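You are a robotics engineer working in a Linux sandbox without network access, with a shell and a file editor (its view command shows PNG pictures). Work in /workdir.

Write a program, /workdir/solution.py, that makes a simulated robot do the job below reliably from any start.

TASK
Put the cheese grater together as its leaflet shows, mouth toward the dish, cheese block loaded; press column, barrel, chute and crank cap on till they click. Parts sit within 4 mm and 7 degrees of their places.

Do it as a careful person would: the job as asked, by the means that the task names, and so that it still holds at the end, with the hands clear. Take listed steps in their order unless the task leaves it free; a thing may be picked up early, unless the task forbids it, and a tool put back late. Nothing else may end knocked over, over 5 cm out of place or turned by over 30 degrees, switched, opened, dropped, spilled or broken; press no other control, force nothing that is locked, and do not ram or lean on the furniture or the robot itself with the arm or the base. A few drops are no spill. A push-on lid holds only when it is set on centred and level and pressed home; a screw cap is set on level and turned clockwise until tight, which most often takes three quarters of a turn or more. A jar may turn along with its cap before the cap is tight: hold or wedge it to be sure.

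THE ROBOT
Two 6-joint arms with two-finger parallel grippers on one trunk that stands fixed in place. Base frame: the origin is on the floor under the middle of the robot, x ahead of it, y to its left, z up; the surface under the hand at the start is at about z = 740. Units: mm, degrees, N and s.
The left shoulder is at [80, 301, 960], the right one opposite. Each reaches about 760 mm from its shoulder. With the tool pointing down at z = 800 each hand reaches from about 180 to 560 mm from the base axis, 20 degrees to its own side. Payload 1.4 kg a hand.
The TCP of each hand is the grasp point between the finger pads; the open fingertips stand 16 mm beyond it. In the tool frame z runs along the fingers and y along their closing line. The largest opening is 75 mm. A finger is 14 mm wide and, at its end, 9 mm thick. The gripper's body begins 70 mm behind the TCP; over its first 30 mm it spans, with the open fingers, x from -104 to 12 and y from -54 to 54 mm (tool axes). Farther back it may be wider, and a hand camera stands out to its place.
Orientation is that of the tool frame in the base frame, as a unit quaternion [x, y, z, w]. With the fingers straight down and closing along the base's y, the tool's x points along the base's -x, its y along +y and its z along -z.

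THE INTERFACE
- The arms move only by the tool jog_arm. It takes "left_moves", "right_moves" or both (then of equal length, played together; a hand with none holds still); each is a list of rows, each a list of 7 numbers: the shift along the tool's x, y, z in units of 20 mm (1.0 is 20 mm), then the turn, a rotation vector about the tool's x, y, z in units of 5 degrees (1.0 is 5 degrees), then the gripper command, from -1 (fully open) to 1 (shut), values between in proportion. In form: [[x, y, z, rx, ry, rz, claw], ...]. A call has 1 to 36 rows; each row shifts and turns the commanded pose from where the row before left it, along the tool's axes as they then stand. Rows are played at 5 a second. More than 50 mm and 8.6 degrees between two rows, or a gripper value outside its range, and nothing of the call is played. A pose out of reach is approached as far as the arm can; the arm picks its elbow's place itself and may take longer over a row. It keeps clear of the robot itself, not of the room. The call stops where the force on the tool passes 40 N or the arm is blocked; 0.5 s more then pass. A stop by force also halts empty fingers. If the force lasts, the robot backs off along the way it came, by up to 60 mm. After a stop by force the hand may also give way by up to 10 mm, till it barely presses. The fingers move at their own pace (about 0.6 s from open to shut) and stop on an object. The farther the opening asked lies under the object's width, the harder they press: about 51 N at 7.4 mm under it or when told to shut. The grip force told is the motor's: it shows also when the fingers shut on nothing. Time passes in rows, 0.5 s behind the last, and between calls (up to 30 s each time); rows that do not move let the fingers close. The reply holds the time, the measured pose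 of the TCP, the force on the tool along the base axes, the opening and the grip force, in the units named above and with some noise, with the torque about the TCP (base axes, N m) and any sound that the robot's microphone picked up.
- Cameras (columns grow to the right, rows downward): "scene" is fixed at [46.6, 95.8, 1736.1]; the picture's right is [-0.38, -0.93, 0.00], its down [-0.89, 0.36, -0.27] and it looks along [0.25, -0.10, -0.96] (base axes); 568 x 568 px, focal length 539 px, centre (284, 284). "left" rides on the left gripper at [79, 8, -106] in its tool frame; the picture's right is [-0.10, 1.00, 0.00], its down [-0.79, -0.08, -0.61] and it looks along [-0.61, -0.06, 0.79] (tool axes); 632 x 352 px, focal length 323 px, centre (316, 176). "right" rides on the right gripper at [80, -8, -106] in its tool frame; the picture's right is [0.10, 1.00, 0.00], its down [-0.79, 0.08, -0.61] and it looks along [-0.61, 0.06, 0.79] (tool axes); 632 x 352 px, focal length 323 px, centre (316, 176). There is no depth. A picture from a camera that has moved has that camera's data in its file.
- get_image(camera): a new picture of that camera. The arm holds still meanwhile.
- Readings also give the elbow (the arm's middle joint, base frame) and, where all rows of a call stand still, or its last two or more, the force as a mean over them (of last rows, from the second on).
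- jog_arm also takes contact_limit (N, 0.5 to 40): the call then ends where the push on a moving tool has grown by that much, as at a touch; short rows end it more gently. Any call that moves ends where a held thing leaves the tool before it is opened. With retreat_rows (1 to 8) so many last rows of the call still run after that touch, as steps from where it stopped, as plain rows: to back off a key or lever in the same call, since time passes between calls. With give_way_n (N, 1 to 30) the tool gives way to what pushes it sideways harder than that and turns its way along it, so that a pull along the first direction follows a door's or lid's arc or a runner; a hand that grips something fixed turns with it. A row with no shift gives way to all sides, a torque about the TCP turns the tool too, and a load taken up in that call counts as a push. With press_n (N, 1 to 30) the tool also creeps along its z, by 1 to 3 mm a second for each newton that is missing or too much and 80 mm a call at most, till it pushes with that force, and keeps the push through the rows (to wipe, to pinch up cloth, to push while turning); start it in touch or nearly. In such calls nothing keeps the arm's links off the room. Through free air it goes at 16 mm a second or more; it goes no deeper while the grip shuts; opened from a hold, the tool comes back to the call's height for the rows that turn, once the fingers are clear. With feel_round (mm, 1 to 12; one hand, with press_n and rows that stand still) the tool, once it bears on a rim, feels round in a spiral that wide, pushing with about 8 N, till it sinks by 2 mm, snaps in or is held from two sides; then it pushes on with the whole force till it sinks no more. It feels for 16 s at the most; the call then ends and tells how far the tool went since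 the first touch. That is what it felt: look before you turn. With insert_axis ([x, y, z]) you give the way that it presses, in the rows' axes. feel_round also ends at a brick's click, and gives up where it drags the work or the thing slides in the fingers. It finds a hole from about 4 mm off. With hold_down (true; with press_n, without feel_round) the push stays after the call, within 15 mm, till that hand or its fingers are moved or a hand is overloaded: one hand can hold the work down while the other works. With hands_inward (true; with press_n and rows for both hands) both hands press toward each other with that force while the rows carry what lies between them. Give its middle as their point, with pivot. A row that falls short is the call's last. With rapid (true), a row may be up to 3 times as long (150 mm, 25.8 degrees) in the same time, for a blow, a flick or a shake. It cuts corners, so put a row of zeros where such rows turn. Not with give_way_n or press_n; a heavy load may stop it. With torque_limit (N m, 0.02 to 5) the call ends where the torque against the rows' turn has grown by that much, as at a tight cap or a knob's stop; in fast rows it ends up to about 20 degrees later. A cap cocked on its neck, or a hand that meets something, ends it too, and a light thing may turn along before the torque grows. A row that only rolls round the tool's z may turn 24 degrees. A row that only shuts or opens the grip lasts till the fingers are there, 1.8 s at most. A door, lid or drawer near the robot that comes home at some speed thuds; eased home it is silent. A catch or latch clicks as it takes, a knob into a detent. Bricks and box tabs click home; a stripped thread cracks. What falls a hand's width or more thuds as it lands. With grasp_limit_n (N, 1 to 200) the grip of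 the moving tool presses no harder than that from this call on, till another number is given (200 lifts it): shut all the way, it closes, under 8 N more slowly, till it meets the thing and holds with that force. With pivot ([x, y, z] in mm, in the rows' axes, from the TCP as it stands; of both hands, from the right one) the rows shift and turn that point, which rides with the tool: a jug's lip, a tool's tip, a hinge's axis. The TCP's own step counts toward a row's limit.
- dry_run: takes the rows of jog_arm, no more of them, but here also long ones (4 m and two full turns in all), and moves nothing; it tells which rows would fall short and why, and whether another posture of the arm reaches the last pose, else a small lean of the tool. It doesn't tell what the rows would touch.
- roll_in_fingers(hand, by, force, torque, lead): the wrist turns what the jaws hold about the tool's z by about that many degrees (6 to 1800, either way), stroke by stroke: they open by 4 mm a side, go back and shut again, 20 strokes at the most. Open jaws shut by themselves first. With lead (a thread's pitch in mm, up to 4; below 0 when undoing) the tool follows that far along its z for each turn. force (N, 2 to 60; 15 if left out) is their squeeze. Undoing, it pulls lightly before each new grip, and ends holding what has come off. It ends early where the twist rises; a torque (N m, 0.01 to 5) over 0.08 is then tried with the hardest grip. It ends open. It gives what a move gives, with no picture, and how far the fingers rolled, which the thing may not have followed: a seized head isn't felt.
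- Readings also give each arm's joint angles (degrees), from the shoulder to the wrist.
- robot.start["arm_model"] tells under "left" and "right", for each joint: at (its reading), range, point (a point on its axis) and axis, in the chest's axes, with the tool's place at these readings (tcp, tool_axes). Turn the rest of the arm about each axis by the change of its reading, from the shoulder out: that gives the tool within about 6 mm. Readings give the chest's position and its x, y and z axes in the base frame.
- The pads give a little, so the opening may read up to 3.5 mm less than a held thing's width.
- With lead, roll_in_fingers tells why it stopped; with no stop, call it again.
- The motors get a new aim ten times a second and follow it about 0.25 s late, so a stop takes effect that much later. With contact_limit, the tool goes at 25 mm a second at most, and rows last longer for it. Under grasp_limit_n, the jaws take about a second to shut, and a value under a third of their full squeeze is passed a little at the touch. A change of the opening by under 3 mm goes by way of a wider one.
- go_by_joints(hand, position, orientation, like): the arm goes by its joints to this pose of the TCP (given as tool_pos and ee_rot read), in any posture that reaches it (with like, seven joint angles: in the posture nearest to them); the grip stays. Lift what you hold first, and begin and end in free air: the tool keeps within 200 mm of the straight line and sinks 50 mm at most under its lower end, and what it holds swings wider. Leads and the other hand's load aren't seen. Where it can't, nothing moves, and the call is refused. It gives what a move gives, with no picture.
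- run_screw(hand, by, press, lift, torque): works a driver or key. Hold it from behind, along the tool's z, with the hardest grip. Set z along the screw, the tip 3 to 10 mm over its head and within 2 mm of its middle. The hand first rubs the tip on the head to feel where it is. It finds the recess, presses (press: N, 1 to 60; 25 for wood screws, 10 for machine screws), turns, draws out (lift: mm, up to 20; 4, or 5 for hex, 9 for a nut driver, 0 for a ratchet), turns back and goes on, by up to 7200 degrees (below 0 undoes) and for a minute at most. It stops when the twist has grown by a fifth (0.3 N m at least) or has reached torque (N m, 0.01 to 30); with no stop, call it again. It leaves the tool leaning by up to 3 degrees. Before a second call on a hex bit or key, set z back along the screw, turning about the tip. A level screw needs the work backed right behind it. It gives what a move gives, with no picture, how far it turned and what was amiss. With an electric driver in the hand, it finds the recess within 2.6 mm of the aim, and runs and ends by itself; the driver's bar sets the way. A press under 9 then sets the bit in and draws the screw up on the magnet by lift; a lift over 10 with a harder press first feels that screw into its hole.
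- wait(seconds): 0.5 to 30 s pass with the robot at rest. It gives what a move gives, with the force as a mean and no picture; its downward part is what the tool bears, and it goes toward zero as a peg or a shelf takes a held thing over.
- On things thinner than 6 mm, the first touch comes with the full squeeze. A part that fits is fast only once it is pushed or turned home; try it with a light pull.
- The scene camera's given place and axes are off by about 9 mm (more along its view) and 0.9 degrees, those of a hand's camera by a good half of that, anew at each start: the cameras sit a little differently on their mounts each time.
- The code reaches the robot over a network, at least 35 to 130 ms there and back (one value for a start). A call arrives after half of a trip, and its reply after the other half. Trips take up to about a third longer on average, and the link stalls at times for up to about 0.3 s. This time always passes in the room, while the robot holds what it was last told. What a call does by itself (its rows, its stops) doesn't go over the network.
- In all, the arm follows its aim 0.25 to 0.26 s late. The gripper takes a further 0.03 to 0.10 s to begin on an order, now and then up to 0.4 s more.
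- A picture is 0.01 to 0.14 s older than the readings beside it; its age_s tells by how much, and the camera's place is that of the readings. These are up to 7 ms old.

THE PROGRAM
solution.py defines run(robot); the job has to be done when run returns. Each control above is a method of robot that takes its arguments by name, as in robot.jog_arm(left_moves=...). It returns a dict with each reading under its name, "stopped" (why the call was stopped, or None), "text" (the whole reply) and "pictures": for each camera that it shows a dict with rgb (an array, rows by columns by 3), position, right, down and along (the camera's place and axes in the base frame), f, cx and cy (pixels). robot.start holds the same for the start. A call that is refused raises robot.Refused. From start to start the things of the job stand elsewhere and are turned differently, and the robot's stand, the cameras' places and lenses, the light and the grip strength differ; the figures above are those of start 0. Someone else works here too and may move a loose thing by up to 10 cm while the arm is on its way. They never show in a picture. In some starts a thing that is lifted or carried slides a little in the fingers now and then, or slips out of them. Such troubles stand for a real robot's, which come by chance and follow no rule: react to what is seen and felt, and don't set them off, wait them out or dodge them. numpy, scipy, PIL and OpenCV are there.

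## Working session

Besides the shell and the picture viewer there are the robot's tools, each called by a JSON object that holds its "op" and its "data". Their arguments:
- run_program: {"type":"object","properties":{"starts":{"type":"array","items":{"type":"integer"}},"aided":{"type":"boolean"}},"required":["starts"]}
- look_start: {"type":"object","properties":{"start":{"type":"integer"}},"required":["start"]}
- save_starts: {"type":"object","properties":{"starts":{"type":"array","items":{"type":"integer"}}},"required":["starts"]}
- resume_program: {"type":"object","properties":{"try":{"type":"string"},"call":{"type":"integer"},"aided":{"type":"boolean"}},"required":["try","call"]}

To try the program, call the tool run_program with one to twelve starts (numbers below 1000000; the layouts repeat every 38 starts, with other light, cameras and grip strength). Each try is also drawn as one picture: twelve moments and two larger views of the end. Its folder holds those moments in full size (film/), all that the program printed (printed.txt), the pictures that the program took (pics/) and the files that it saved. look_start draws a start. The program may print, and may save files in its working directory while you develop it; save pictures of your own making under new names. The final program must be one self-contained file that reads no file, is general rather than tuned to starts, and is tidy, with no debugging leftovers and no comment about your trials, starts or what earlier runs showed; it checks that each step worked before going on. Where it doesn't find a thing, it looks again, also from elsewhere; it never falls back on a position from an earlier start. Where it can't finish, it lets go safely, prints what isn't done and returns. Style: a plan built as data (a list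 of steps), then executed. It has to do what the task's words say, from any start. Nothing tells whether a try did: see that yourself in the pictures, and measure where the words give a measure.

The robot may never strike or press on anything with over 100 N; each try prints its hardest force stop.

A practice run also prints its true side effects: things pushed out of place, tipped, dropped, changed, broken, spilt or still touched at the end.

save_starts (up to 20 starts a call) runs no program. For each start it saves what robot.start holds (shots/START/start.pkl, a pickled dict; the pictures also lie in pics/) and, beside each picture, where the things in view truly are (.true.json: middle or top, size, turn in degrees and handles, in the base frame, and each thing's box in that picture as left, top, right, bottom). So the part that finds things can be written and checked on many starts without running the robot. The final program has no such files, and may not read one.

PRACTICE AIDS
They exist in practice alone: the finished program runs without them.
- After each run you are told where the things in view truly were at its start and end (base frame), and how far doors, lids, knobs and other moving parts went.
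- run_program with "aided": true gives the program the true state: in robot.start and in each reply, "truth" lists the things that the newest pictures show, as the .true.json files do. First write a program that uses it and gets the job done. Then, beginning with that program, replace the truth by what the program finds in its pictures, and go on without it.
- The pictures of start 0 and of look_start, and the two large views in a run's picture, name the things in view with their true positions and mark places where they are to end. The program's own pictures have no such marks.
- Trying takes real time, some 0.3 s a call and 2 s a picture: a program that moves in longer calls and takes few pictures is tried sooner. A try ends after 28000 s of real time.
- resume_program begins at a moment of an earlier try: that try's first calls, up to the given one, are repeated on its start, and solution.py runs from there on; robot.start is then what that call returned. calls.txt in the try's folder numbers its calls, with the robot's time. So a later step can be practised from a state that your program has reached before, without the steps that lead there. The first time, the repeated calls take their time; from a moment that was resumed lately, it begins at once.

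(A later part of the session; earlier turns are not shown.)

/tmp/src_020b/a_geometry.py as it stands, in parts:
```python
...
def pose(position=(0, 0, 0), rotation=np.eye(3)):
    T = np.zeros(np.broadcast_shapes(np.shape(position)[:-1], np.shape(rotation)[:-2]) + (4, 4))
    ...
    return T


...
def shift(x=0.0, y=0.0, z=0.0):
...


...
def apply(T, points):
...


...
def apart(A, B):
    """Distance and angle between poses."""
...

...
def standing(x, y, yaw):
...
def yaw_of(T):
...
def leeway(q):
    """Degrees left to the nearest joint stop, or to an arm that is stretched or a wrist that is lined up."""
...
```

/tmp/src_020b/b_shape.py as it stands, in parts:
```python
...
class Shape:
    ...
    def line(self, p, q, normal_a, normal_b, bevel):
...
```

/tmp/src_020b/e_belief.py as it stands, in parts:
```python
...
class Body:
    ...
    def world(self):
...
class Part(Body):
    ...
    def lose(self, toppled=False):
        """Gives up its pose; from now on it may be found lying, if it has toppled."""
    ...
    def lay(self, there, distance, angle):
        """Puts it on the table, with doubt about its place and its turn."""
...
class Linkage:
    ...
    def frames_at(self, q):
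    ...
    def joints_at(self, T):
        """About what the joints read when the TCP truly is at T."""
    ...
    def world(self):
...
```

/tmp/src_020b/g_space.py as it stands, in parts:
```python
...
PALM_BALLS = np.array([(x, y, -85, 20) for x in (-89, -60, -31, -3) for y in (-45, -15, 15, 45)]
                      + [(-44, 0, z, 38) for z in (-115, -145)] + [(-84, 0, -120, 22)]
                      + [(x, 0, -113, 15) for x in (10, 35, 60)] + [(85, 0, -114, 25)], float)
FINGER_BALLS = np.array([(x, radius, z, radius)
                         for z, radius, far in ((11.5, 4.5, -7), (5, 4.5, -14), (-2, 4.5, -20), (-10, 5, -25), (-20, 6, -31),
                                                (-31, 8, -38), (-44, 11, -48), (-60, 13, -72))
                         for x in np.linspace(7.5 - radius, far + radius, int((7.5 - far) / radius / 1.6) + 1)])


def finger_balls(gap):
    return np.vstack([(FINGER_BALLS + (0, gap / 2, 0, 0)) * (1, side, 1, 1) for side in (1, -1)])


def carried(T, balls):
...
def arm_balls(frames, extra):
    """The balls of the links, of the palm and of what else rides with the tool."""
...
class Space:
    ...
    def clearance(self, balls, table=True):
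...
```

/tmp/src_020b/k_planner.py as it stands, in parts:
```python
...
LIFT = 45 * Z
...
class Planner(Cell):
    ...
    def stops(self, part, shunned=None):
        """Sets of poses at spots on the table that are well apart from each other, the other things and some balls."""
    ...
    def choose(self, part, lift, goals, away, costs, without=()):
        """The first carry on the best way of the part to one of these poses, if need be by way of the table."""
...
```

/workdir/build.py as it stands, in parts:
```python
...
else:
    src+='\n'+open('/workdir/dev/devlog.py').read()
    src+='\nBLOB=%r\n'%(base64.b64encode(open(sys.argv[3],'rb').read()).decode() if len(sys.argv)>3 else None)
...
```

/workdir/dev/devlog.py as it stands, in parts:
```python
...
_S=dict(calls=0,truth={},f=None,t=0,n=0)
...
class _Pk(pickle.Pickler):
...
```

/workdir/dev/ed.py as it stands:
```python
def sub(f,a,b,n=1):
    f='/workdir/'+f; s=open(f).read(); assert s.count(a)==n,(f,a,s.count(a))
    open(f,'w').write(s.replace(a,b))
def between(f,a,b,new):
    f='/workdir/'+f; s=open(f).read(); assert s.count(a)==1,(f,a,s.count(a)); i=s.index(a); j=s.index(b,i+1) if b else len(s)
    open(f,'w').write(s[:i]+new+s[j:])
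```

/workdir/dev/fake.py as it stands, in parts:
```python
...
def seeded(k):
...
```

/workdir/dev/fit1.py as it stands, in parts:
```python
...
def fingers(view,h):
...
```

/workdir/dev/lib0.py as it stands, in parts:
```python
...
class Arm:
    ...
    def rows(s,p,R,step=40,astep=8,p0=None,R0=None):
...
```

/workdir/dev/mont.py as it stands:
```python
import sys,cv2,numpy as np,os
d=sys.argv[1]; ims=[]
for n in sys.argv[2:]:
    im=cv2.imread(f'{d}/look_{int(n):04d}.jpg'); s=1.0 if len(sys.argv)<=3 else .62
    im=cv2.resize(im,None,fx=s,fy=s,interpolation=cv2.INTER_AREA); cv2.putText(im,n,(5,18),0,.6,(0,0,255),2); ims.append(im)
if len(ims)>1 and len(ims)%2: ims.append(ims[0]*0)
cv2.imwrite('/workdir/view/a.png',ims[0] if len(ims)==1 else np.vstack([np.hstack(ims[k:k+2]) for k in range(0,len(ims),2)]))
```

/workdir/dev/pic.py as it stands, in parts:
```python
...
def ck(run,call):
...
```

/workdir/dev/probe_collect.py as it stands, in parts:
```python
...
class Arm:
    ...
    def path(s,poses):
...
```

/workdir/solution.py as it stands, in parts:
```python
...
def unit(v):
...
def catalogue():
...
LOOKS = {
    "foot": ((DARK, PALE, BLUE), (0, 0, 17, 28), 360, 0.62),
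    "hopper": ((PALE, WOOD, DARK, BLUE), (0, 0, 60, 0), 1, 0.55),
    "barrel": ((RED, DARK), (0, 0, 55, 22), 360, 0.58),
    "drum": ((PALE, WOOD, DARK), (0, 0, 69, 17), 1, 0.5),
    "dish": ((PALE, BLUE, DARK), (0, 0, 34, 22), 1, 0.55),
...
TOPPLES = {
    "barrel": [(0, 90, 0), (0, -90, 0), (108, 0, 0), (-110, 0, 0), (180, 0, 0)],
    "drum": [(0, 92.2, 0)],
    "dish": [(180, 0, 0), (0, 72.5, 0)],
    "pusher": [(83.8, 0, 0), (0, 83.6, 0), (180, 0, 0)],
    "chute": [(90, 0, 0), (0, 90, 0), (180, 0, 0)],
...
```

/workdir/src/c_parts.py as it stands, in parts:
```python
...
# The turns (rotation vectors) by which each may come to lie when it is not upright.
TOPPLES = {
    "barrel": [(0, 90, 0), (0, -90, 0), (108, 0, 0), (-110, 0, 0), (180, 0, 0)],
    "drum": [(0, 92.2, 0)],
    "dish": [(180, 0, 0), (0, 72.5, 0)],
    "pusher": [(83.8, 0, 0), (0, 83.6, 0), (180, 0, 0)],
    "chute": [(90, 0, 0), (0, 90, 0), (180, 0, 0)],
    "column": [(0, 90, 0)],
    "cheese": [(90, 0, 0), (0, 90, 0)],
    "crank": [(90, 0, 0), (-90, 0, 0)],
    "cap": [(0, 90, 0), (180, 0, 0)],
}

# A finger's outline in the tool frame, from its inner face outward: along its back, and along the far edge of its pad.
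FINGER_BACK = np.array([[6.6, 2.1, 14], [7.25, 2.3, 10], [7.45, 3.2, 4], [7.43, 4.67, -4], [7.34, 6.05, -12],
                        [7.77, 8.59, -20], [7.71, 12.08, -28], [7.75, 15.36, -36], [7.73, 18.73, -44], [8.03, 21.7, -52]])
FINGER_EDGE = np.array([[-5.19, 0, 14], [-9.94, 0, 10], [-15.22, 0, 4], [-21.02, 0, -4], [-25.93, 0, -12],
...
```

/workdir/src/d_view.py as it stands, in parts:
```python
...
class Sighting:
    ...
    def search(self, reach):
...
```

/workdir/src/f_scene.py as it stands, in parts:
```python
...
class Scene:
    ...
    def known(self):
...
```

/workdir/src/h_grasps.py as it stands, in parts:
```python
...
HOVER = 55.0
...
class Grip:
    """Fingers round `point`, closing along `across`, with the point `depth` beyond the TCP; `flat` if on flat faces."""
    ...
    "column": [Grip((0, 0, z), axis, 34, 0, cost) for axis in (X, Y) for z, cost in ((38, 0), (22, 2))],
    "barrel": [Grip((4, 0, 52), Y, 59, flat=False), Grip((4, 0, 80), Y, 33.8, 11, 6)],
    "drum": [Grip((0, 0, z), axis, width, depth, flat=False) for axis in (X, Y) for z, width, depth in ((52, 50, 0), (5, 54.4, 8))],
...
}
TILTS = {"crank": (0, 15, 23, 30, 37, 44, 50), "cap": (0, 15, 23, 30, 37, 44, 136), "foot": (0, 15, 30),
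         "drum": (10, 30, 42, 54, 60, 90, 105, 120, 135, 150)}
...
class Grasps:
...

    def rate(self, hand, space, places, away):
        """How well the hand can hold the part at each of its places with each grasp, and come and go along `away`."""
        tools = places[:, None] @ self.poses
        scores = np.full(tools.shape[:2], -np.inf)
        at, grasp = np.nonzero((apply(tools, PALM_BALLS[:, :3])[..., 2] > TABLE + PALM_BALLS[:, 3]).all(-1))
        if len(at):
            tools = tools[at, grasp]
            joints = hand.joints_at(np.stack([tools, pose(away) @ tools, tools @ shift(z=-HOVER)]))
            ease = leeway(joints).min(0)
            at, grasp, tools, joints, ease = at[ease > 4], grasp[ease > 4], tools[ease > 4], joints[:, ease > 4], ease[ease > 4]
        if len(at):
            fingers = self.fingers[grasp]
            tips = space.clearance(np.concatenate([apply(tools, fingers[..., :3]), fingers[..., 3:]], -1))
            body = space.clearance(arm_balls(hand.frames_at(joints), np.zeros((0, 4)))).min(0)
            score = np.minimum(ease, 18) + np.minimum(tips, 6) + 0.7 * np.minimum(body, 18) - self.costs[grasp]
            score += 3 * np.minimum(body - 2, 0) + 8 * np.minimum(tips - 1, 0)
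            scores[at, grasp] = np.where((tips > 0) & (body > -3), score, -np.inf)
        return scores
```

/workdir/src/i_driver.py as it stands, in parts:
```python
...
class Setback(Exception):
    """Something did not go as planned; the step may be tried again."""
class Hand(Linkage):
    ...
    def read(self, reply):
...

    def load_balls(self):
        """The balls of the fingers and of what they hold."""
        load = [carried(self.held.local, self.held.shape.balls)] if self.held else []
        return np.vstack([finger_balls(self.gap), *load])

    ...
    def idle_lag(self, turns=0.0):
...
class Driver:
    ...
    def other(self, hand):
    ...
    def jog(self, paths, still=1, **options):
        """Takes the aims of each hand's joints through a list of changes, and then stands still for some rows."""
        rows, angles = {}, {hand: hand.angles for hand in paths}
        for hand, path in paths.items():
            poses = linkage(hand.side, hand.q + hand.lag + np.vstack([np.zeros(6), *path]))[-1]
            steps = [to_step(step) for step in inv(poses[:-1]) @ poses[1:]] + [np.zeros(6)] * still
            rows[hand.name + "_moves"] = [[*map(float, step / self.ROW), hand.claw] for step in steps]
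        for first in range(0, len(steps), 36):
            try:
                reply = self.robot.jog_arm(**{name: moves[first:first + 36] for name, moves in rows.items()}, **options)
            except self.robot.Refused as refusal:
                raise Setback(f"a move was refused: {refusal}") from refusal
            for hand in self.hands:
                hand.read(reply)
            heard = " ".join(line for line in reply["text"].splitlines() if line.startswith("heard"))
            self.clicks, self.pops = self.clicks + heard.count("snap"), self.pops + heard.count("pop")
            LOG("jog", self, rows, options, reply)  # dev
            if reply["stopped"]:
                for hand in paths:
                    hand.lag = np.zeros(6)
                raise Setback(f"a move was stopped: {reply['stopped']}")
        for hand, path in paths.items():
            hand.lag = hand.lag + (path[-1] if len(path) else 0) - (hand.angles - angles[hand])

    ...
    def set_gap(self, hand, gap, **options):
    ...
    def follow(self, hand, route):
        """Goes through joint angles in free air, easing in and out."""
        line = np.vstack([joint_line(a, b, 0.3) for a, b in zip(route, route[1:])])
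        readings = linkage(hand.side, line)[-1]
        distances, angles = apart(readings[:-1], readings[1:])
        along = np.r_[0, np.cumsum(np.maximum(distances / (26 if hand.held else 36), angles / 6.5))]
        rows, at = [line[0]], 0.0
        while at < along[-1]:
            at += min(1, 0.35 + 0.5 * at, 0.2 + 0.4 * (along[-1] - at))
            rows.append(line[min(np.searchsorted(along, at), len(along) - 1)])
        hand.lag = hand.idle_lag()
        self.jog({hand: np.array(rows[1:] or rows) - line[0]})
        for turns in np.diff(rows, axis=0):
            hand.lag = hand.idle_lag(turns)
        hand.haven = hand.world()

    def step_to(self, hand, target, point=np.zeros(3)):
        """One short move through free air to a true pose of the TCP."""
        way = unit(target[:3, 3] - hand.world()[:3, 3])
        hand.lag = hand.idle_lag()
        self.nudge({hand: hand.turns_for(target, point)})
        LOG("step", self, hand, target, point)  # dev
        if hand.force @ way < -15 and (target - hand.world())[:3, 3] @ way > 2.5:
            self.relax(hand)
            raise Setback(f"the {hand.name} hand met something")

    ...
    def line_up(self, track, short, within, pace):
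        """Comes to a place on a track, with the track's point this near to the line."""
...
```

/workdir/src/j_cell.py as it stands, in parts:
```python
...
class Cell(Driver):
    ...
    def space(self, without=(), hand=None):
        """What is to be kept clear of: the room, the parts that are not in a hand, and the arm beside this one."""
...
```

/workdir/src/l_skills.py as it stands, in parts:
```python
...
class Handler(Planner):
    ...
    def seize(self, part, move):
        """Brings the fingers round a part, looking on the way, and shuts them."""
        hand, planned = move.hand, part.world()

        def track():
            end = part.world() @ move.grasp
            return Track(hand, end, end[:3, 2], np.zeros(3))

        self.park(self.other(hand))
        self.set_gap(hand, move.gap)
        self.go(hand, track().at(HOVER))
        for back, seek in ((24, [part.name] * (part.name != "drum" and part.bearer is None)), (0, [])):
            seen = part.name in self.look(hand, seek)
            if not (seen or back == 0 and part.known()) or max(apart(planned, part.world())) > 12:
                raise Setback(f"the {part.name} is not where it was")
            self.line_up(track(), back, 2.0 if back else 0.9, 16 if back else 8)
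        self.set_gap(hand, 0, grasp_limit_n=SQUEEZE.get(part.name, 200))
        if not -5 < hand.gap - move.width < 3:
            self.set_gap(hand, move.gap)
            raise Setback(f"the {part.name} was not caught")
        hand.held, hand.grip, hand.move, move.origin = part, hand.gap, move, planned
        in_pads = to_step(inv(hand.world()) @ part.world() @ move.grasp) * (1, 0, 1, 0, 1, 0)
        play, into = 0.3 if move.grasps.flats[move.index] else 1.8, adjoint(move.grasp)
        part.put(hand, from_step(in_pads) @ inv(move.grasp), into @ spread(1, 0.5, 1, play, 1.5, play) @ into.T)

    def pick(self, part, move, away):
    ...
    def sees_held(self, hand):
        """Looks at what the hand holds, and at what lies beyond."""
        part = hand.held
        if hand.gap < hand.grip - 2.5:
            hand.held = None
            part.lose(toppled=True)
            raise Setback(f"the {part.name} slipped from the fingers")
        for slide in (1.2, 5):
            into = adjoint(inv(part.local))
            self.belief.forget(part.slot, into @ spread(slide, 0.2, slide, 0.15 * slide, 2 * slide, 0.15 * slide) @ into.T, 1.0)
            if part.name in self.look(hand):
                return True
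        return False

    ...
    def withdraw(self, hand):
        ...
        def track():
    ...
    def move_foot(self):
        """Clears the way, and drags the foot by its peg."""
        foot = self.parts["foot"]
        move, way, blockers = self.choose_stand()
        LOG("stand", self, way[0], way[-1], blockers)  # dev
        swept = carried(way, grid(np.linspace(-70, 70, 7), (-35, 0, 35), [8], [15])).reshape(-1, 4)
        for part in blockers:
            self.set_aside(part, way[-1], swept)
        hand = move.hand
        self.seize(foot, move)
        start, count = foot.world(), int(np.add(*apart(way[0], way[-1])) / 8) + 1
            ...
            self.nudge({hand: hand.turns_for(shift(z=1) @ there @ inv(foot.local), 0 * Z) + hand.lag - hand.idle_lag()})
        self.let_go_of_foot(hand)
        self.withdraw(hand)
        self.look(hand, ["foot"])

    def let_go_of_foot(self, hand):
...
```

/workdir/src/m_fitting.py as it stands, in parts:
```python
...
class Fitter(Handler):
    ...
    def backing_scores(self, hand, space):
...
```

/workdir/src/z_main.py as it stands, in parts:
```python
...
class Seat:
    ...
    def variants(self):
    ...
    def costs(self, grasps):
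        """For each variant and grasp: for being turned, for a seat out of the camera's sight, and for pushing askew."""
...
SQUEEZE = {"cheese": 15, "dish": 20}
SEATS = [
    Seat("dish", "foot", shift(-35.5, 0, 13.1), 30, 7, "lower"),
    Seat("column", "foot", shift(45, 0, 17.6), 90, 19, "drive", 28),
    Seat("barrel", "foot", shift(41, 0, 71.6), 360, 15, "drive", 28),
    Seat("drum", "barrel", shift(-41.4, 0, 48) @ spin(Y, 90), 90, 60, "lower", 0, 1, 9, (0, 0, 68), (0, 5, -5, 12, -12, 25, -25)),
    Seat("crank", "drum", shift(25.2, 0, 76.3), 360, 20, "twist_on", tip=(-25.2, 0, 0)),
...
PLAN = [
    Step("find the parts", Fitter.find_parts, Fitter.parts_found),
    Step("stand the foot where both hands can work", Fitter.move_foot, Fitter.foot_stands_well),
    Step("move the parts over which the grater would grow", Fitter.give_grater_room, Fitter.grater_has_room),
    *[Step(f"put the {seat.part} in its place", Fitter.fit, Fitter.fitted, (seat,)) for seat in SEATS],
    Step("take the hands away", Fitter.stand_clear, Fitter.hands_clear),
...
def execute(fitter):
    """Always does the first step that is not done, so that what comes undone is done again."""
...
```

```bash
cd /workdir && ls runs/021_start43 | grep -v "look_\|ck_"; ls runs/021_start43/film | head -20; grep -n "crank" runs/021_start43/log.txt | tail -5 | cut -c1-200; python - <<'E'
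import re,glob,numpy as np
F=[]
for f in glob.glob('/workdir/runs/02[01]_*/log.txt'):
    L=open(f).read().splitlines()
    for a,b in zip(L,L[1:]):
        if ' jog ' in a and '  step ' in b:
            m=re.search(r'F \[([^\]]*)\]',a); F.append(np.array(m.group(1).split(),float))
F=np.array(F); n=np.linalg.norm(F,axis=1); print(len(n),np.percentile(n,[50,80,90,95,98,99,99.5]).round(1), np.percentile(np.abs(F),[90,98],axis=0).round(1))
E
```

```text
calls.txt
film
film.png
log.txt
pics
printed.txt
solution.py
00_0s.png
01_51s.png
02_97s.png
03_191s.png
04_299s.png
05_458s.png
06_626s.png
07_771s.png
08_958s.png
09_1314s.png
10_1622s.png
11_1966s.png
1730:[1292 1946s] LOOK l cheese:0.88/117/1 foot:0.84/54/8 | miss [] lost ['crank']
1733:[1295 1952s] LOOK l cheese:0.80/58/0 | miss [] lost ['crank']
1736:[1298 1958s] LOOK l chute:0.80/96/0 cheese:0.90/94/1 barrel:0.82/73/1 | miss [] lost ['crank']
1739:[1301 1962s] LOOK l foot:0.78/345/2 dish:0.65/201/1 hopper:0.70/200/0 pusher:0.72/195/0 chute:0.85/195/1 cap:0.90/92/2 column:0.77/74/0 barrel:0.75/25/0 drum:0.74/15/0 | miss [] lost ['crank']
1740:[1301 1962s] SETBACK find_parts < attempt :: <run_path>.Setback: not found: crank
1450 [ 2.9  4.5  5.9  7.6  9.  17.6 20. ] [[4.1 3.5 2.9]
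 [6.4 6.1 6.3]]
```

View /workdir/runs/021_start43/film.png

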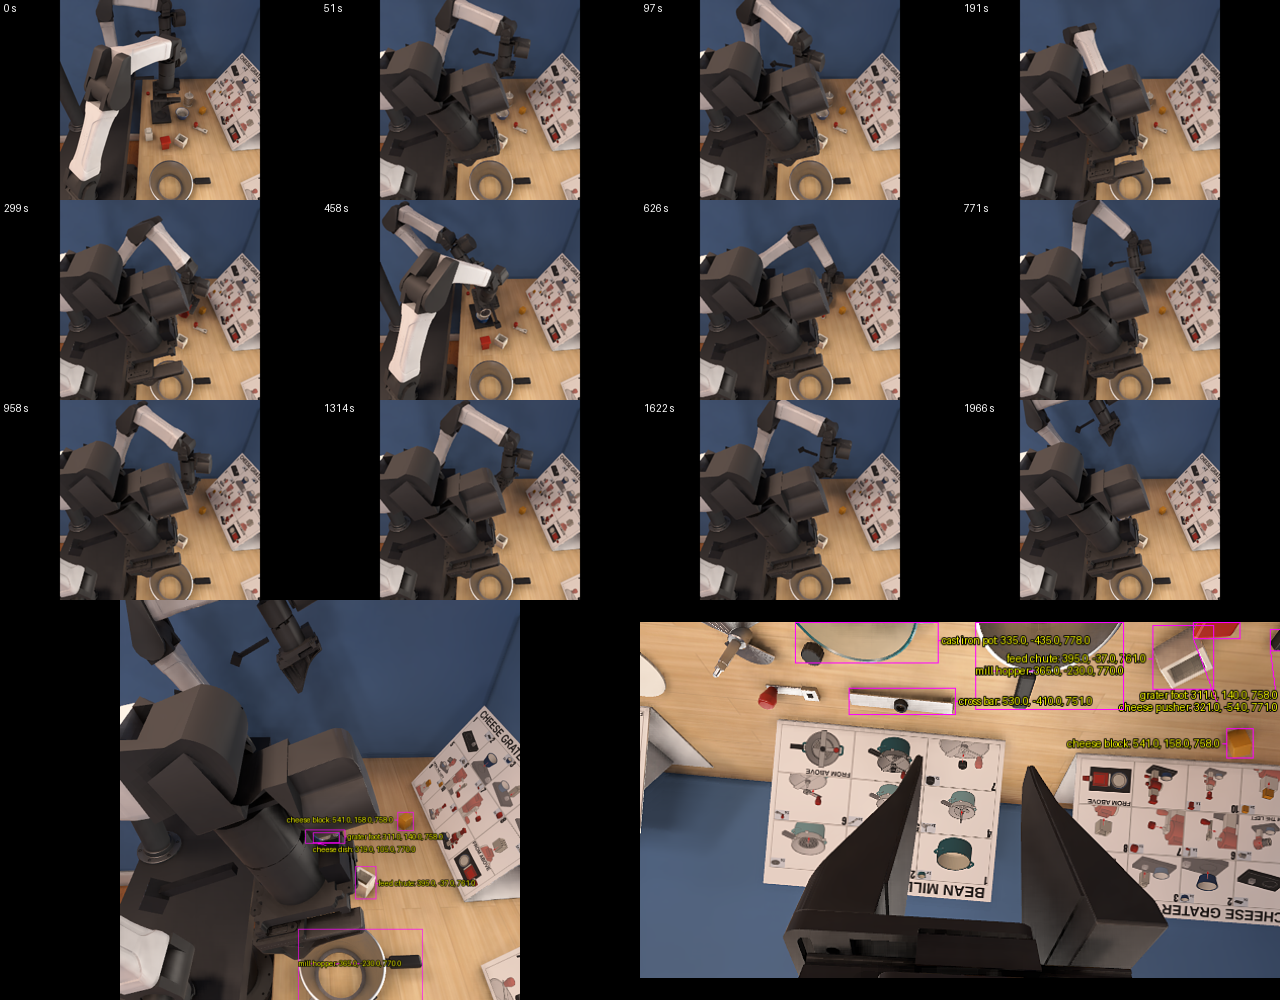

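```bash
cd /workdir && ls runs/021_start43/pics | tail -4; ls runs/021_start43/pics | grep -c true; tail -12 runs/021_start43/printed.txt | cut -c1-400; python dev/mont.py runs/021_start43 583 608 611 616 2>&1 | tail -1; ls runs/021_start43 | grep look_06[0-3] | tr '\n' ' '
```

```text
994_left.json
994_left.png
998_right.json
998_right.png
0
setback: the left hand met something
setback: the left hand met something
setback: the left hand met something
setback: a move was stopped: stopped in row 33 (left hand): the held thing left the tool; the commanded pose is now the measured one
setback: the crank slipped from the fingers
setback: not found: crank
setback: not found: crank
setback: not found: crank
setback: not found: crank
setback: not found: crank
setback: not found: crank
not done: find the parts; stand the foot where both hands can work; move the parts over which the grater would grow; put the dish in its place; put the column in its place; put the barrel in its place; put the drum in its place; put the crank in its place; put the cap in its place; put the chute in its place; put the cheese in its place; put the pusher in its place

look_0620.jpg look_0623.jpg look_0626.jpg look_0630.jpg look_0633.jpg look_0636.jpg look_0639.jpg 
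```

```bash
cd /workdir && rm -f view/a.png; python dev/mont.py runs/021_start43 620 623 626 630 2>&1 | tail -1
```

```text
(no output)
```

View /workdir/view/a.png

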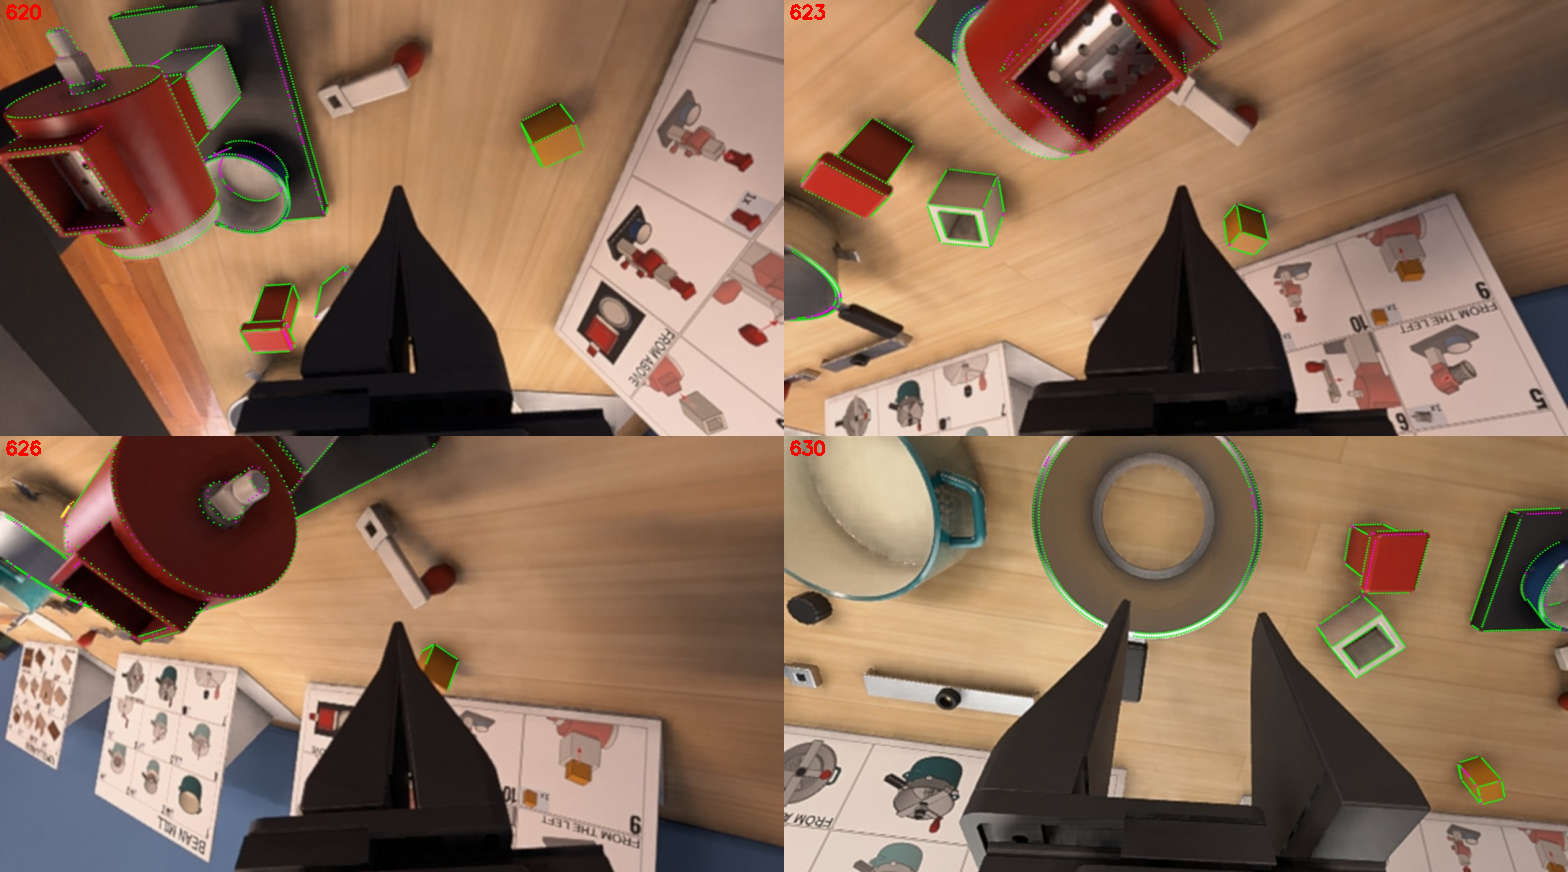

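```bash
cd /workdir
cat > dev/rests.py <<'E'
import sys; sys.path.insert(0,'/workdir')
from solution import *
sh=catalogue(); rng=np.random.default_rng(0)
def com(s):
    P=rng.uniform(s.corners.min(0),s.corners.max(0),(200000,3)); ins=np.zeros(len(P),bool)
    for _,(outer,*holes) in s.solids:
        a=(P@outer[:,:3].T+outer[:,3]<0).all(1)
        for h in holes: a&=~(P@h[:,:3].T+h[:,3]<0).all(1)
        ins|=a
    return P[ins].mean(0)
for n in TOPPLES:
    s=sh[n]; c=com(s); C=s.corners-c
    if LOOKS[n][2]==1: C[:,:2]+=c[:2]
    d=unit(rng.normal(size=(1500,3)))
    for it in range(2500):
        p=C[(d@C.T).argmax(1)]; g=p-d*np.sum(p*d,1,keepdims=True); d=unit(d-0.02*0.998**it*unit(g))
    per=LOOKS[n][2]; az=np.degrees(np.arctan2(d[:,1],d[:,0])); el=np.degrees(np.arccos(-d[:,2]))
    if per<360: az=(az+5)%per-5 if per>1 else 0*az
    d=np.c_[np.sin(np.radians(el))*np.cos(np.radians(az)),np.sin(np.radians(el))*np.sin(np.radians(az)),d[:,2]]
    out=[]
    while len(d):
        k=(d@d.T>np.cos(np.radians(4))).sum(1).argmax(); m=d@d[k]>np.cos(np.radians(9)); e=unit(d[d@d[k]>np.cos(np.radians(4))].mean(0))
        v=unit(np.cross(e,-Z)+1e-6*X)*np.degrees(np.arccos(-e[2])); out.append(f"{v.round(1)}:{m.sum()/15:.0f}%"); d=d[~m]
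    print(n,c.round(1),*out)
E
export OMP_NUM_THREADS=1 OPENBLAS_NUM_THREADS=1; python dev/rests.py
```

```text
barrel [ 5.7  0.  37.4] [73.  0.  0.]:28% [-73.   0.   0.]:26% [-0. 90.  0.]:21% [  0. -90.   0.]:10% [-0. -0.  0.]:5% [170.3  58.2   0. ]:4% [  0.  -43.8   0. ]:3% [   0.  -152.3    0. ]:1% [ 20.4 -48.8   0. ]:1% [-20.4 -48.8   0. ]:1%
drum [ 0.   0.1 34. ] [ 0.  92.2  0. ]:88% [0. 0. 0.]:12% [  2.6 180.    0. ]:0%
dish [ 0.  -0.2 12.8] [ 0.  72.7  0. ]:46% [0. 0. 0.]:29% [  2.5 180.    0. ]:24%
pusher [-0.1  0.  34.7] [-83.5   0.    0. ]:47% [-0.  83.2  0. ]:37% [-130.4  124.1    0. ]:12% [-0.  0.  0.]:4%
chute [-0.  -0.1 21.4] [-90.   0.   0.]:37% [ 0. 90.  0.]:28% [-159.8   82.8    0. ]:18% [-0.  0.  0.]:17%
column [-0.1  0.  30.5] [ 0. 90.  0.]:90% [-0.  0.  0.]:8% [-113.5  139.7    0. ]:2%
cheese [-0.  -0.  17.9] [-90.   0.   0.]:45% [-0. 90.  0.]:34% [-111.4  141.4    0. ]:11% [-0.  0.  0.]:11%
crank [ 8.1 -0.  12.8] [-86.9   5.1   0. ]:31% [86.9  5.1  0. ]:31% [0. 0. 0.]:19% [   0.  -152.7    0. ]:14% [-0.  87.2  0. ]:2% [-14.1  88.9   0. ]:1% [14.1 88.9  0. ]:1% [-102.9 -106.     0. ]:1% [ 104.2 -104.3    0. ]:0% [ -64.4 -137.9    0. ]:0% [  60.  -140.1    0. ]:0% [-100.5   -4.3    0. ]:0%
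cap [0.  0.  7.3] [ 0. 90.  0.]:59% [0. 0. 0.]:22% [  2.6 180.    0. ]:19%
```

```bash
cd /workdir && cp -r src /tmp/src_021 && python - <<'E'
import sys; sys.path.insert(0,'dev')
from ed import *
between('src/c_parts.py','TOPPLES = {','\n\n# A finger','''TOPPLES = {
    "barrel": [(73, 0, 0), (-73, 0, 0), (109, 0, 0), (-109, 0, 0), (0, 90, 0), (0, -90, 0), (180, 0, 0)],
    "drum": [(0, 92.2, 0)],
    "dish": [(180, 0, 0), (0, 72.5, 0)],
    "pusher": [(83.5, 0, 0), (0, 83.2, 0), (180, 0, 0)],
    "chute": [(90, 0, 0), (0, 90, 0), (180, 0, 0)],
    "column": [(0, 90, 0)],
    "cheese": [(90, 0, 0), (0, 90, 0)],
    "crank": [(87, 5, 0), (-87, 5, 0), (0, -152.7, 0), (0, 87, 0)],
    "cap": [(0, 90, 0), (180, 0, 0)],
}''')
between('src/g_space.py','FINGER_BALLS = ','\n\n\ndef finger_balls','''FINGER_BALLS = np.array([(x, radius, z, radius)
                         for z, radius, far in ((11.5, 4.5, -8), (5, 4.5, -15), (-2, 4.5, -21), (-10, 5, -27), (-20, 6, -35),
                                                (-31, 8, -49), (-44, 11, -76), (-57, 12, -106))
                         for x in np.linspace(7.5 - radius, far + radius, int((7.5 - far) / radius / 1.6) + 1)])''')
sub('src/h_grasps.py','Grip((4, 0, 80), Y, 33.8, 11, 6)],','Grip((4, 0, 80), Y, 33.8, 11, 6), Grip((0, 0, 48), X, 64, 26, 8)],')
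sub('src/h_grasps.py','''TILTS = {"crank": (0, 15, 23, 30, 37, 44, 50), "cap": (0, 15, 23, 30, 37, 44, 136), "foot": (0, 15, 30),''','''TILTS = {"crank": (0, 15, 23, 30, 37, 44, 50, 60, 75, 90, 105, 120, 135), "cap": (0, 15, 23, 30, 37, 44, 60, 120, 136), "foot": (0, 15, 30),''')
E
python build.py dev; cat > dev/topple.py <<'E'
# can the planner bring each toppled part to its seat?
import sys; sys.path.insert(0,'/workdir/dev')
from fake import *
k=int(sys.argv[1]); names=sys.argv[2:] or list(TOPPLES)
rng=np.random.default_rng(k)
for n in names:
    for r in range(len(TOPPLES[n])):
        f=seeded(k); solution._S['calls']=0
        seat=[s for s in SEATS if s.part==n][0]
        plan=PLAN[:]; i=[getattr(s,'details')==(seat,) for s in plan].index(True)
        if r==0:
            PLAN[:]=plan[:i]+plan[-1:]; execute(f); PLAN[:]=plan
            b=io.BytesIO(); solution._Pk(b).dump((f,0)); blob=base64.b64encode(zlib.compress(b.getvalue())) if False else None
        break
    p=f.parts[n]; home=p.world(); out=[]
    for r in range(len(TOPPLES[n])):
        p.lose(toppled=True); p.lay(standing(*home[:2,3],rng.uniform(0,360))@p.rests[r+1],1,1); t=time.time(); chain=''
        for hop in range(6):
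            base=f.parts[seat.base]; goals=base.world()@seat.variants()@shift(z=-seat.way*seat.left); away=-seat.way*goals[0,:3,2]*(seat.depth-seat.left+25)
            m=f.choose(p,LIFT,goals,away,np.hstack([seat.costs(f.grasps[n].poses)]*2)); chain+=f'{m.score:.0f}'
            if m.stop is None or m.score==-np.inf: break
            p.lay(getattr(m,'rest',m.stop),1,1); chain+=f'>{np.degrees(np.arccos(p.world()[2,2].clip(-1,1))):.0f}:'
        out.append(f'{TOPPLES[n][r]} {chain} {time.time()-t:.0f}s')
    print(n,len(f.grasps[n].poses),' | '.join(out),flush=True)
E
export OMP_NUM_THREADS=1 OPENBLAS_NUM_THREADS=1; (FK=a timeout 500 python dev/topple.py 0 barrel drum dish pusher chute column cheese 2>&1 | grep -v "is put" & FK=b timeout 500 python dev/topple.py 0 crank cap 2>&1 | grep -v "is put"; wait)
```

```text
2309 lines
Traceback (most recent call last):
  File "/workdir/dev/topple.py", line 13, in <module>
    b=io.BytesIO(); solution._Pk(b).dump((f,0)); blob=base64.b64encode(zlib.compress(b.getvalue())) if False else None
                    ~~~~~~~~~~~~~~~~~~~~^^^^^^^
AttributeError: Can't get local object 'seeded.<locals>.<lambda>'
Traceback (most recent call last):
  File "/workdir/dev/topple.py", line 13, in <module>
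    b=io.BytesIO(); solution._Pk(b).dump((f,0)); blob=base64.b64encode(zlib.compress(b.getvalue())) if False else None
                    ~~~~~~~~~~~~~~~~~~~~^^^^^^^
AttributeError: Can't get local object 'seeded.<locals>.<lambda>'
```

```bash
cd /workdir && sed -i '/b=io.BytesIO/d' dev/topple.py; export OMP_NUM_THREADS=1 OPENBLAS_NUM_THREADS=1; (FK=a timeout 500 python dev/topple.py 0 barrel drum dish pusher chute column cheese 2>&1 | grep -v "is put" & FK=b timeout 500 python dev/topple.py 0 crank cap 2>&1 | grep -v "is put"; wait)
```

```text
crank 391 (87, 5, 0) -inf 30s | (-87, 5, 0) -inf 30s | (0, -152.7, 0) -inf 30s | (0, 87, 0) 34 0s
cap 340 (0, 90, 0) 25>90:30 16s | (180, 0, 0) -inf 0s
barrel 152 (73, 0, 0) 17>73:23>0:37 1s | (-73, 0, 0) 23>0:35 1s | (109, 0, 0) 18>73:23>0:37 2s | (-109, 0, 0) 18>73:23>0:36 2s | (0, 90, 0) 26>90:32 1s | (0, -90, 0) 25>90:30>0:37 2s | (180, 0, 0) 15>180:17>109:22>0:35 12s
drum 144 (0, 92.2, 0) 35 0s
dish 120 (180, 0, 0) -inf 0s | (0, 72.5, 0) -inf 0s
pusher 176 (83.5, 0, 0) 25>84:28>0:37 4s | (0, 83.2, 0) 29>83:35 1s | (180, 0, 0) 21>83:35 6s
chute 120 (90, 0, 0) 6>90:7 14s | (0, 90, 0) 27>90:34 1s | (180, 0, 0) -inf 16s
column 240 (0, 90, 0) 11>90:15 10s
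cheese 240 (90, 0, 0) -inf 28s | (0, 90, 0) 27 0s
```

```bash
cd /workdir && python - <<'E'
import sys; sys.path.insert(0,'dev')
from ed import *
# driver
sub('src/i_driver.py','''            if reply["stopped"]:
                for hand in paths:
                    hand.lag = np.zeros(6)
                raise Setback(f"a move was stopped: {reply['stopped']}")
''','''            if reply["stopped"]:
                for hand in paths:
                    hand.lag = np.zeros(6)
                if any(len(path) or hand.held for hand, path in paths.items()):
                    raise Setback(f"a move was stopped: {reply['stopped']}")
''')
sub('src/i_driver.py','''        self.jog({hand: np.array(rows[1:] or rows) - line[0]})
        for turns in np.diff(rows, axis=0):
            hand.lag = hand.idle_lag(turns)
        hand.haven = hand.world()
''','''        try:
            self.jog({hand: np.array(rows[1:] or rows) - line[0]})
        finally:
            hand.haven = hand.world()
        for turns in np.diff(rows, axis=0):
            hand.lag = hand.idle_lag(turns)
''')
sub('src/i_driver.py','''        if hand.force @ way < -15 and (target - hand.world())[:3, 3] @ way > 2.5:''','''        if norm(hand.force) > 13 and hand.force @ way < -8 and (target - hand.world())[:3, 3] @ way > 1.5:''')
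sub('src/i_driver.py','''    def load_balls(self):''','''    def notice_loss(self):
        """Gives up what it held if the fingers have shut farther; tells whether they have."""
        lost = self.held is not None and self.gap < self.grip - 2.5
        if lost:
            self.held.lose(toppled=True)
            self.held = None
        return lost

    def load_balls(self):''')
sub('src/l_skills.py','''        if hand.gap < hand.grip - 2.5:
            hand.held = None
            part.lose(toppled=True)
            raise''','''        if hand.notice_loss():
            raise''')
sub('src/l_skills.py','''                self.let_go_of_foot(hand)
            self.withdraw(hand)
''','''                self.let_go_of_foot(hand)
            hand.notice_loss()
            self.withdraw(hand)
''')
# shun
sub('src/h_grasps.py','''    def rate(self, hand''','''    def shun(self, grasp):
        """Makes a grasp, and those much like it, a poorer choice."""
        distances, angles = apart(self.poses, grasp)
        self.costs = self.costs + 6 * ((distances < 6) & (angles < 10))

    def rate(self, hand''')
sub('src/l_skills.py','''            self.line_up(track(), back, 2.0 if back else 0.9, 16 if back else 8)
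        self.set_gap(hand, 0, grasp_limit_n=SQUEEZE.get(part.name, 200))
        if not -5 < hand.gap - move.width < 3:
            self.set_gap(hand, move.gap)
''','''            try:
                self.line_up(track(), back, 2.0 if back else 0.9, 16 if back else 8)
            except Setback:
                move.grasps.shun(move.grasp)
                raise
        self.set_gap(hand, 0, grasp_limit_n=SQUEEZE.get(part.name, 200))
        if not -5 < hand.gap - move.width < 3:
            move.grasps.shun(move.grasp)
            self.set_gap(hand, move.gap)
''')
E
python build.py dev; cd dev; export OMP_NUM_THREADS=1 OPENBLAS_NUM_THREADS=1; cat > /tmp/t1.py <<'E'
import sys; sys.path.insert(0,'/workdir/dev')
from pic import *
c=ck('021_start40',521)
print('wall',c.room.wall,'leaf',c.room.leaflet,'span',c.span)
for p in c.scene.known(): print(p.name,p.world()[:3,3].round(0),round(yaw_of(p.world())),p.bearer and p.bearer.name)
p=c.parts['crank']; seat=SEATS[4]; base=c.parts['drum']
goals=base.world()@seat.variants(); away=goals[0,:3,2]*45; g=c.grasps['crank']; sp=c.space([p])
def desc(k):
    T=g.poses[k]; return f"w{g.widths[k]:.0f} z{T[:3,2].round(2)} x{T[:3,0].round(1)}"
for h in c.hands:
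    t=g.rate(h,sp,p.world()[None],LIFT)[0]; e=g.rate(h,sp,goals,away)[0]
    print(h.name,'back',c.backing_scores(c.other(h),c.space()).max(),'take',[(desc(k),int(t[k])) for k in np.argsort(-t)[:3] if t[k]>-99],'\n   end',[(desc(k),int(e[k])) for k in np.argsort(-e)[:14] if e[k]>-99 and g.widths[k]==22], (e>0).sum())
for i,pl in enumerate(c.stops(p)):
    print(pl[0,:2,3],[ (int(max(-99,(s:=g.rate(h,sp,pl,LIFT)).max())), int(max(-99,np.minimum(s.max(0),g.rate(h,sp,goals,away)[0]).max()))) for h in c.hands])
    if i>5: break
E
python /tmp/t1.py
```

```text
2329 lines
wall 428.1164293037176 leaf 670.3099780446183 span (array([ 321.4, -161.1]), array([619.3, 363.3]))
foot [320.  73. 740.] -88 None
hopper [-31781. -37310.    740.] 0 None
barrel [321.  33. 814.] -88 foot
drum [319.  72. 862.] 177 barrel
dish [319. 109. 752.] -28 foot
pusher [ 620. -157.  740.] 155 None
chute [446.  65. 740.] 7 None
column [321.  28. 759.] 1 foot
cheese [396. -92. 740.] 135 None
crank [609. 150. 740.] 115 None
cap [564. -91. 740.] 0 None
left back -inf take [('w22 z[-0.6  0.  -0.8] x[ 0.8  0.  -0.6]', 32), ('w22 z[-0.7  0.  -0.7] x[ 0.7  0.  -0.7]', 29), ('w20 z[-0.2 -0.5 -0.9] x[ 0.3  0.8 -0.5]', 28)] 
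   end [] 3
right back 27.629509325842385 take [] 
   end [('w22 z[ 0.8  0.  -0.6] x[0.6 0.  0.8]', 33), ('w22 z[ 0.7  0.  -0.7] x[0.7 0.  0.7]', 30)] 2
[454.3 -29.1] [(33, -99), (34, -99)]
[442.3 162.9] [(34, -99), (32, -99)]
[502.3 -17.1] [(33, -99), (33, -99)]
[502.3 150.9] [(34, -99), (32, -99)]
[538.3  66.9] [(33, -99), (32, -99)]
[538.3  18.9] [(33, -99), (32, -99)]
[478.3 -65.1] [(32, -99), (34, -99)]
```

```bash
cd /workdir/dev; export OMP_NUM_THREADS=1 OPENBLAS_NUM_THREADS=1; cat > /tmp/t1.py <<'E'
import sys; sys.path.insert(0,'/workdir/dev')
from pic import *
c=ck('021_start40',521)
p=c.parts['crank']; seat=SEATS[4]; base=c.parts['drum']
goals=base.world()@seat.variants(); away=goals[0,:3,2]*45; g=c.grasps['crank']; sp=c.space([p]); h=c.hands[1]
print(goals[0].round(2), c.room.mill)
for k in np.flatnonzero(g.widths==22):
    T=goals[0]@g.poses[k]
    if T[2,2]>0.1: continue
    q=h.joints_at(np.stack([T,pose(away)@T,T@shift(z=-HOVER)]))
    up=g.poses[k]; tab=min((apply(up,PALM_BALLS[:,:3])[:,2]-PALM_BALLS[:,3]).min(),(apply(up,g.fingers[k,:,:3])[:,2]-g.fingers[k,:,3]).min())
    print(g.poses[k][:3,2].round(2),'x',g.poses[k][:3,0].round(1),'table',round(tab,1),'lee',leeway(q).round(),q[1].round(),'body',sp.clearance(arm_balls(h.frames_at(np.nan_to_num(q)),np.zeros((0,4)))).round(),'tips',sp.clearance(carried(T,g.fingers[k])).round(1))
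E
python /tmp/t1.py
```

```text
[[ -0.2   1.    0.  316.2]
 [  0.    0.   -1.   -3.6]
 [ -1.   -0.2  -0.  835.7]
 [  0.    0.    0.    1. ]] -180.0
[ 0.  0. -1.] x [-1.  0.  0.] table 3.5 lee [-47. -45. -44.] [  13.   71.  141. -128.   10. -163.] body [-83. -87. -88.] tips 7.0
[0.7 0.  0.7] x [ 0.7  0.  -0.7] table -166.7 lee [-99. -20. -99.] [ 48.  57.  55. 108. 109. 138.] body [30. -5. 30.] tips -12.6
[0.9 0.  0.5] x [ 0.5  0.  -0.9] table -154.1 lee [-17. -13. -99.] [ 44.  44.  72.  91. 102. 131.] body [24. 15. 30.] tips -7.1
[1.  0.  0.3] x [ 0.3  0.  -1. ] table -132.2 lee [-11.  -7. -12.] [ 38.  34.  87.  77.  92. 125.] body [30. 30. 30.] tips -2.1
[1. 0. 0.] x [ 0.  0. -1.] table -102.5 lee [-7. -1. -6.] [ 32.  26.  99.  64.  81. 119.] body [30. 30. 30.] tips 3.5
[ 1.   0.  -0.3] x [-0.3  0.  -1. ] table -67.0 lee [-3.  4. -0.] [ 26.  22. 110.  52.  68. 114.] body [30. 30. 30.] tips 3.7
[ 0.9  0.  -0.5] x [-0.5  0.  -0.9] table -28.1 lee [-2.  7.  5.] [ 20.  20. 120.  40.  55. 111.] body [24. 20. 30.] tips 4.2
[ 0.8  0.  -0.6] x [-0.6  0.  -0.8] table -1.6 lee [-2.  9.  7.] [ 17.  21. 125.  31.  46. 109.] body [17. -2. 30.] tips 4.5
[ 0.7  0.  -0.7] x [-0.7  0.  -0.7] table 1.3 lee [-3.  9.  8.] [ 15.  23. 128.  26.  40. 109.] body [ 15. -15.  22.] tips 4.8
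[ 0.6  0.  -0.8] x [-0.8  0.  -0.6] table 1.6 lee [-5.  9.  9.] [ 13.  25. 131.  19.  33. 109.] body [  2. -25.   2.] tips 5.1
[ 0.5  0.  -0.9] x [-0.9  0.  -0.5] table 1.9 lee [-10.   7.   9.] [ 12.  28. 134.  10.  27. 111.] body [ -9. -26. -19.] tips 5.4
[ 0.4  0.  -0.9] x [-0.9  0.  -0.4] table 2.3 lee [-18.   3.   6.] [ 11.  32. 137.  -2.  20. 115.] body [ -7. -36. -26.] tips 5.8
[ 0.3  0.  -1. ] x [-1.   0.  -0.3] table 2.7 lee [-34.  -9.  -3.] [ 11.  37. 142. -25.  13. 127.] body [-28. -47. -43.] tips 6.2
[ 0.  0. -1.] x [1. 0. 0.] table 3.5 lee [-17. -23. -25.] [  12.   46.  148. -111.    9.   17.] body [  2. -26. -36.] tips 7.0
[ 0.3  0.  -1. ] x [1.  0.  0.3] table 2.6 lee [11.  5.  4.] [ 15.  19. 139. -15.  15. -41.] body [  1. -44. -48.] tips 6.1
[ 0.4  0.  -0.9] x [0.9 0.  0.4] table 2.1 lee [16. 12. 11.] [ 17.  17. 133.   5.  22. -51.] body [ -5. -42. -21.] tips 5.6
[ 0.5  0.  -0.9] x [0.9 0.  0.5] table 1.7 lee [21. 18. 18.] [ 19.  16. 128.  15.  28. -55.] body [ -8. -24.   3.] tips 5.2
[ 0.6  0.  -0.8] x [0.8 0.  0.6] table -6.0 lee [27. 25. 25.] [ 22.  16. 123.  24.  35. -56.] body [-5. -6. 26.] tips 4.8
[ 0.7  0.  -0.7] x [0.7 0.  0.7] table -20.2 lee [33. 31. 31.] [ 25.  17. 118.  31.  41. -57.] body [13. 12. 30.] tips 4.2
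[ 0.8  0.  -0.6] x [0.6 0.  0.8] table -32.2 lee [38. 37. 37.] [ 27.  18. 114.  36.  47. -57.] body [28. 27. 30.] tips 2.9
[ 0.9  0.  -0.5] x [0.5 0.  0.9] table -51.4 lee [45. 43. 33.] [ 31.  21. 107.  45.  55. -56.] body [30. 30. 30.] tips -0.8
[ 1.   0.  -0.3] x [0.3 0.  1. ] table -77.4 lee [30. 32. 18.] [ 37.  28.  95.  56.  68. -54.] body [30. 30. 30.] tips -5.8
[ 1.  0. -0.] x [0. 0. 1.] table -101.5 lee [15. 19.  1.] [ 43.  37.  82.  69.  79. -50.] body [30. 30. 30.] tips -10.0
[1.  0.  0.3] x [-0.3  0.   1. ] table -129.8 lee [ -3.   6. -99.] [ 48.  47.  68.  82.  89. -46.] body [24. 11. 30.] tips -13.0
[0.9 0.  0.5] x [-0.5  0.   0.9] table -153.2 lee [-99.  -9. -99.] [ 52.  61.  51.  97.  98. -42.] body [30. -7. 30.] tips -17.1
[0.7 0.  0.7] x [-0.7  0.   0.7] table -172.6 lee [-99. -30. -99.] [ 55.  79.  24. 118. 105. -37.] body [ 30. -20.  30.] tips -18.6
```

```bash
cd /workdir; grep "LOOK" runs/021_start40/log.txt | awk '{h="-"; for(i=1;i<=NF;i++) if ($i ~ /^hopper:/ || $i ~ /^hopper\(/) h=$i; l=($0 ~ /lost \[[^]]*hopper/)?"L":""; print $1,h,l}' | grep -v "\- $" | head -24 | tr '\n' ';'; rm -f view/a.png; python dev/mont.py runs/021_start40 $(ls runs/021_start40 | grep look_ | head -2 | sed 's/look_0*//; s/.jpg//')
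```

```text
[20 - L;[23 - L;[26 - L;[29 - L;[33 - L;[36 - L;[39 - L;[42 - L;[45 - L;[49 - L;[52 - L;[57 hopper:0.80/395/15 ;[62 hopper:0.72/395/13 ;[72 hopper:0.70/397/3 ;[75 hopper:0.74/32/1 ;[85 hopper:0.61/25/0 ;[104 hopper:0.59/356/5 ;[128 hopper(s0.39 ;[133 hopper(s0.40 ;[161 hopper:0.99/205/14 ;[430 hopper(s0.98 ;[439 hopper:0.98/205/23 ;[482 hopper:0.99/205/0 ;[486 hopper:0.97/205/2 ;
```

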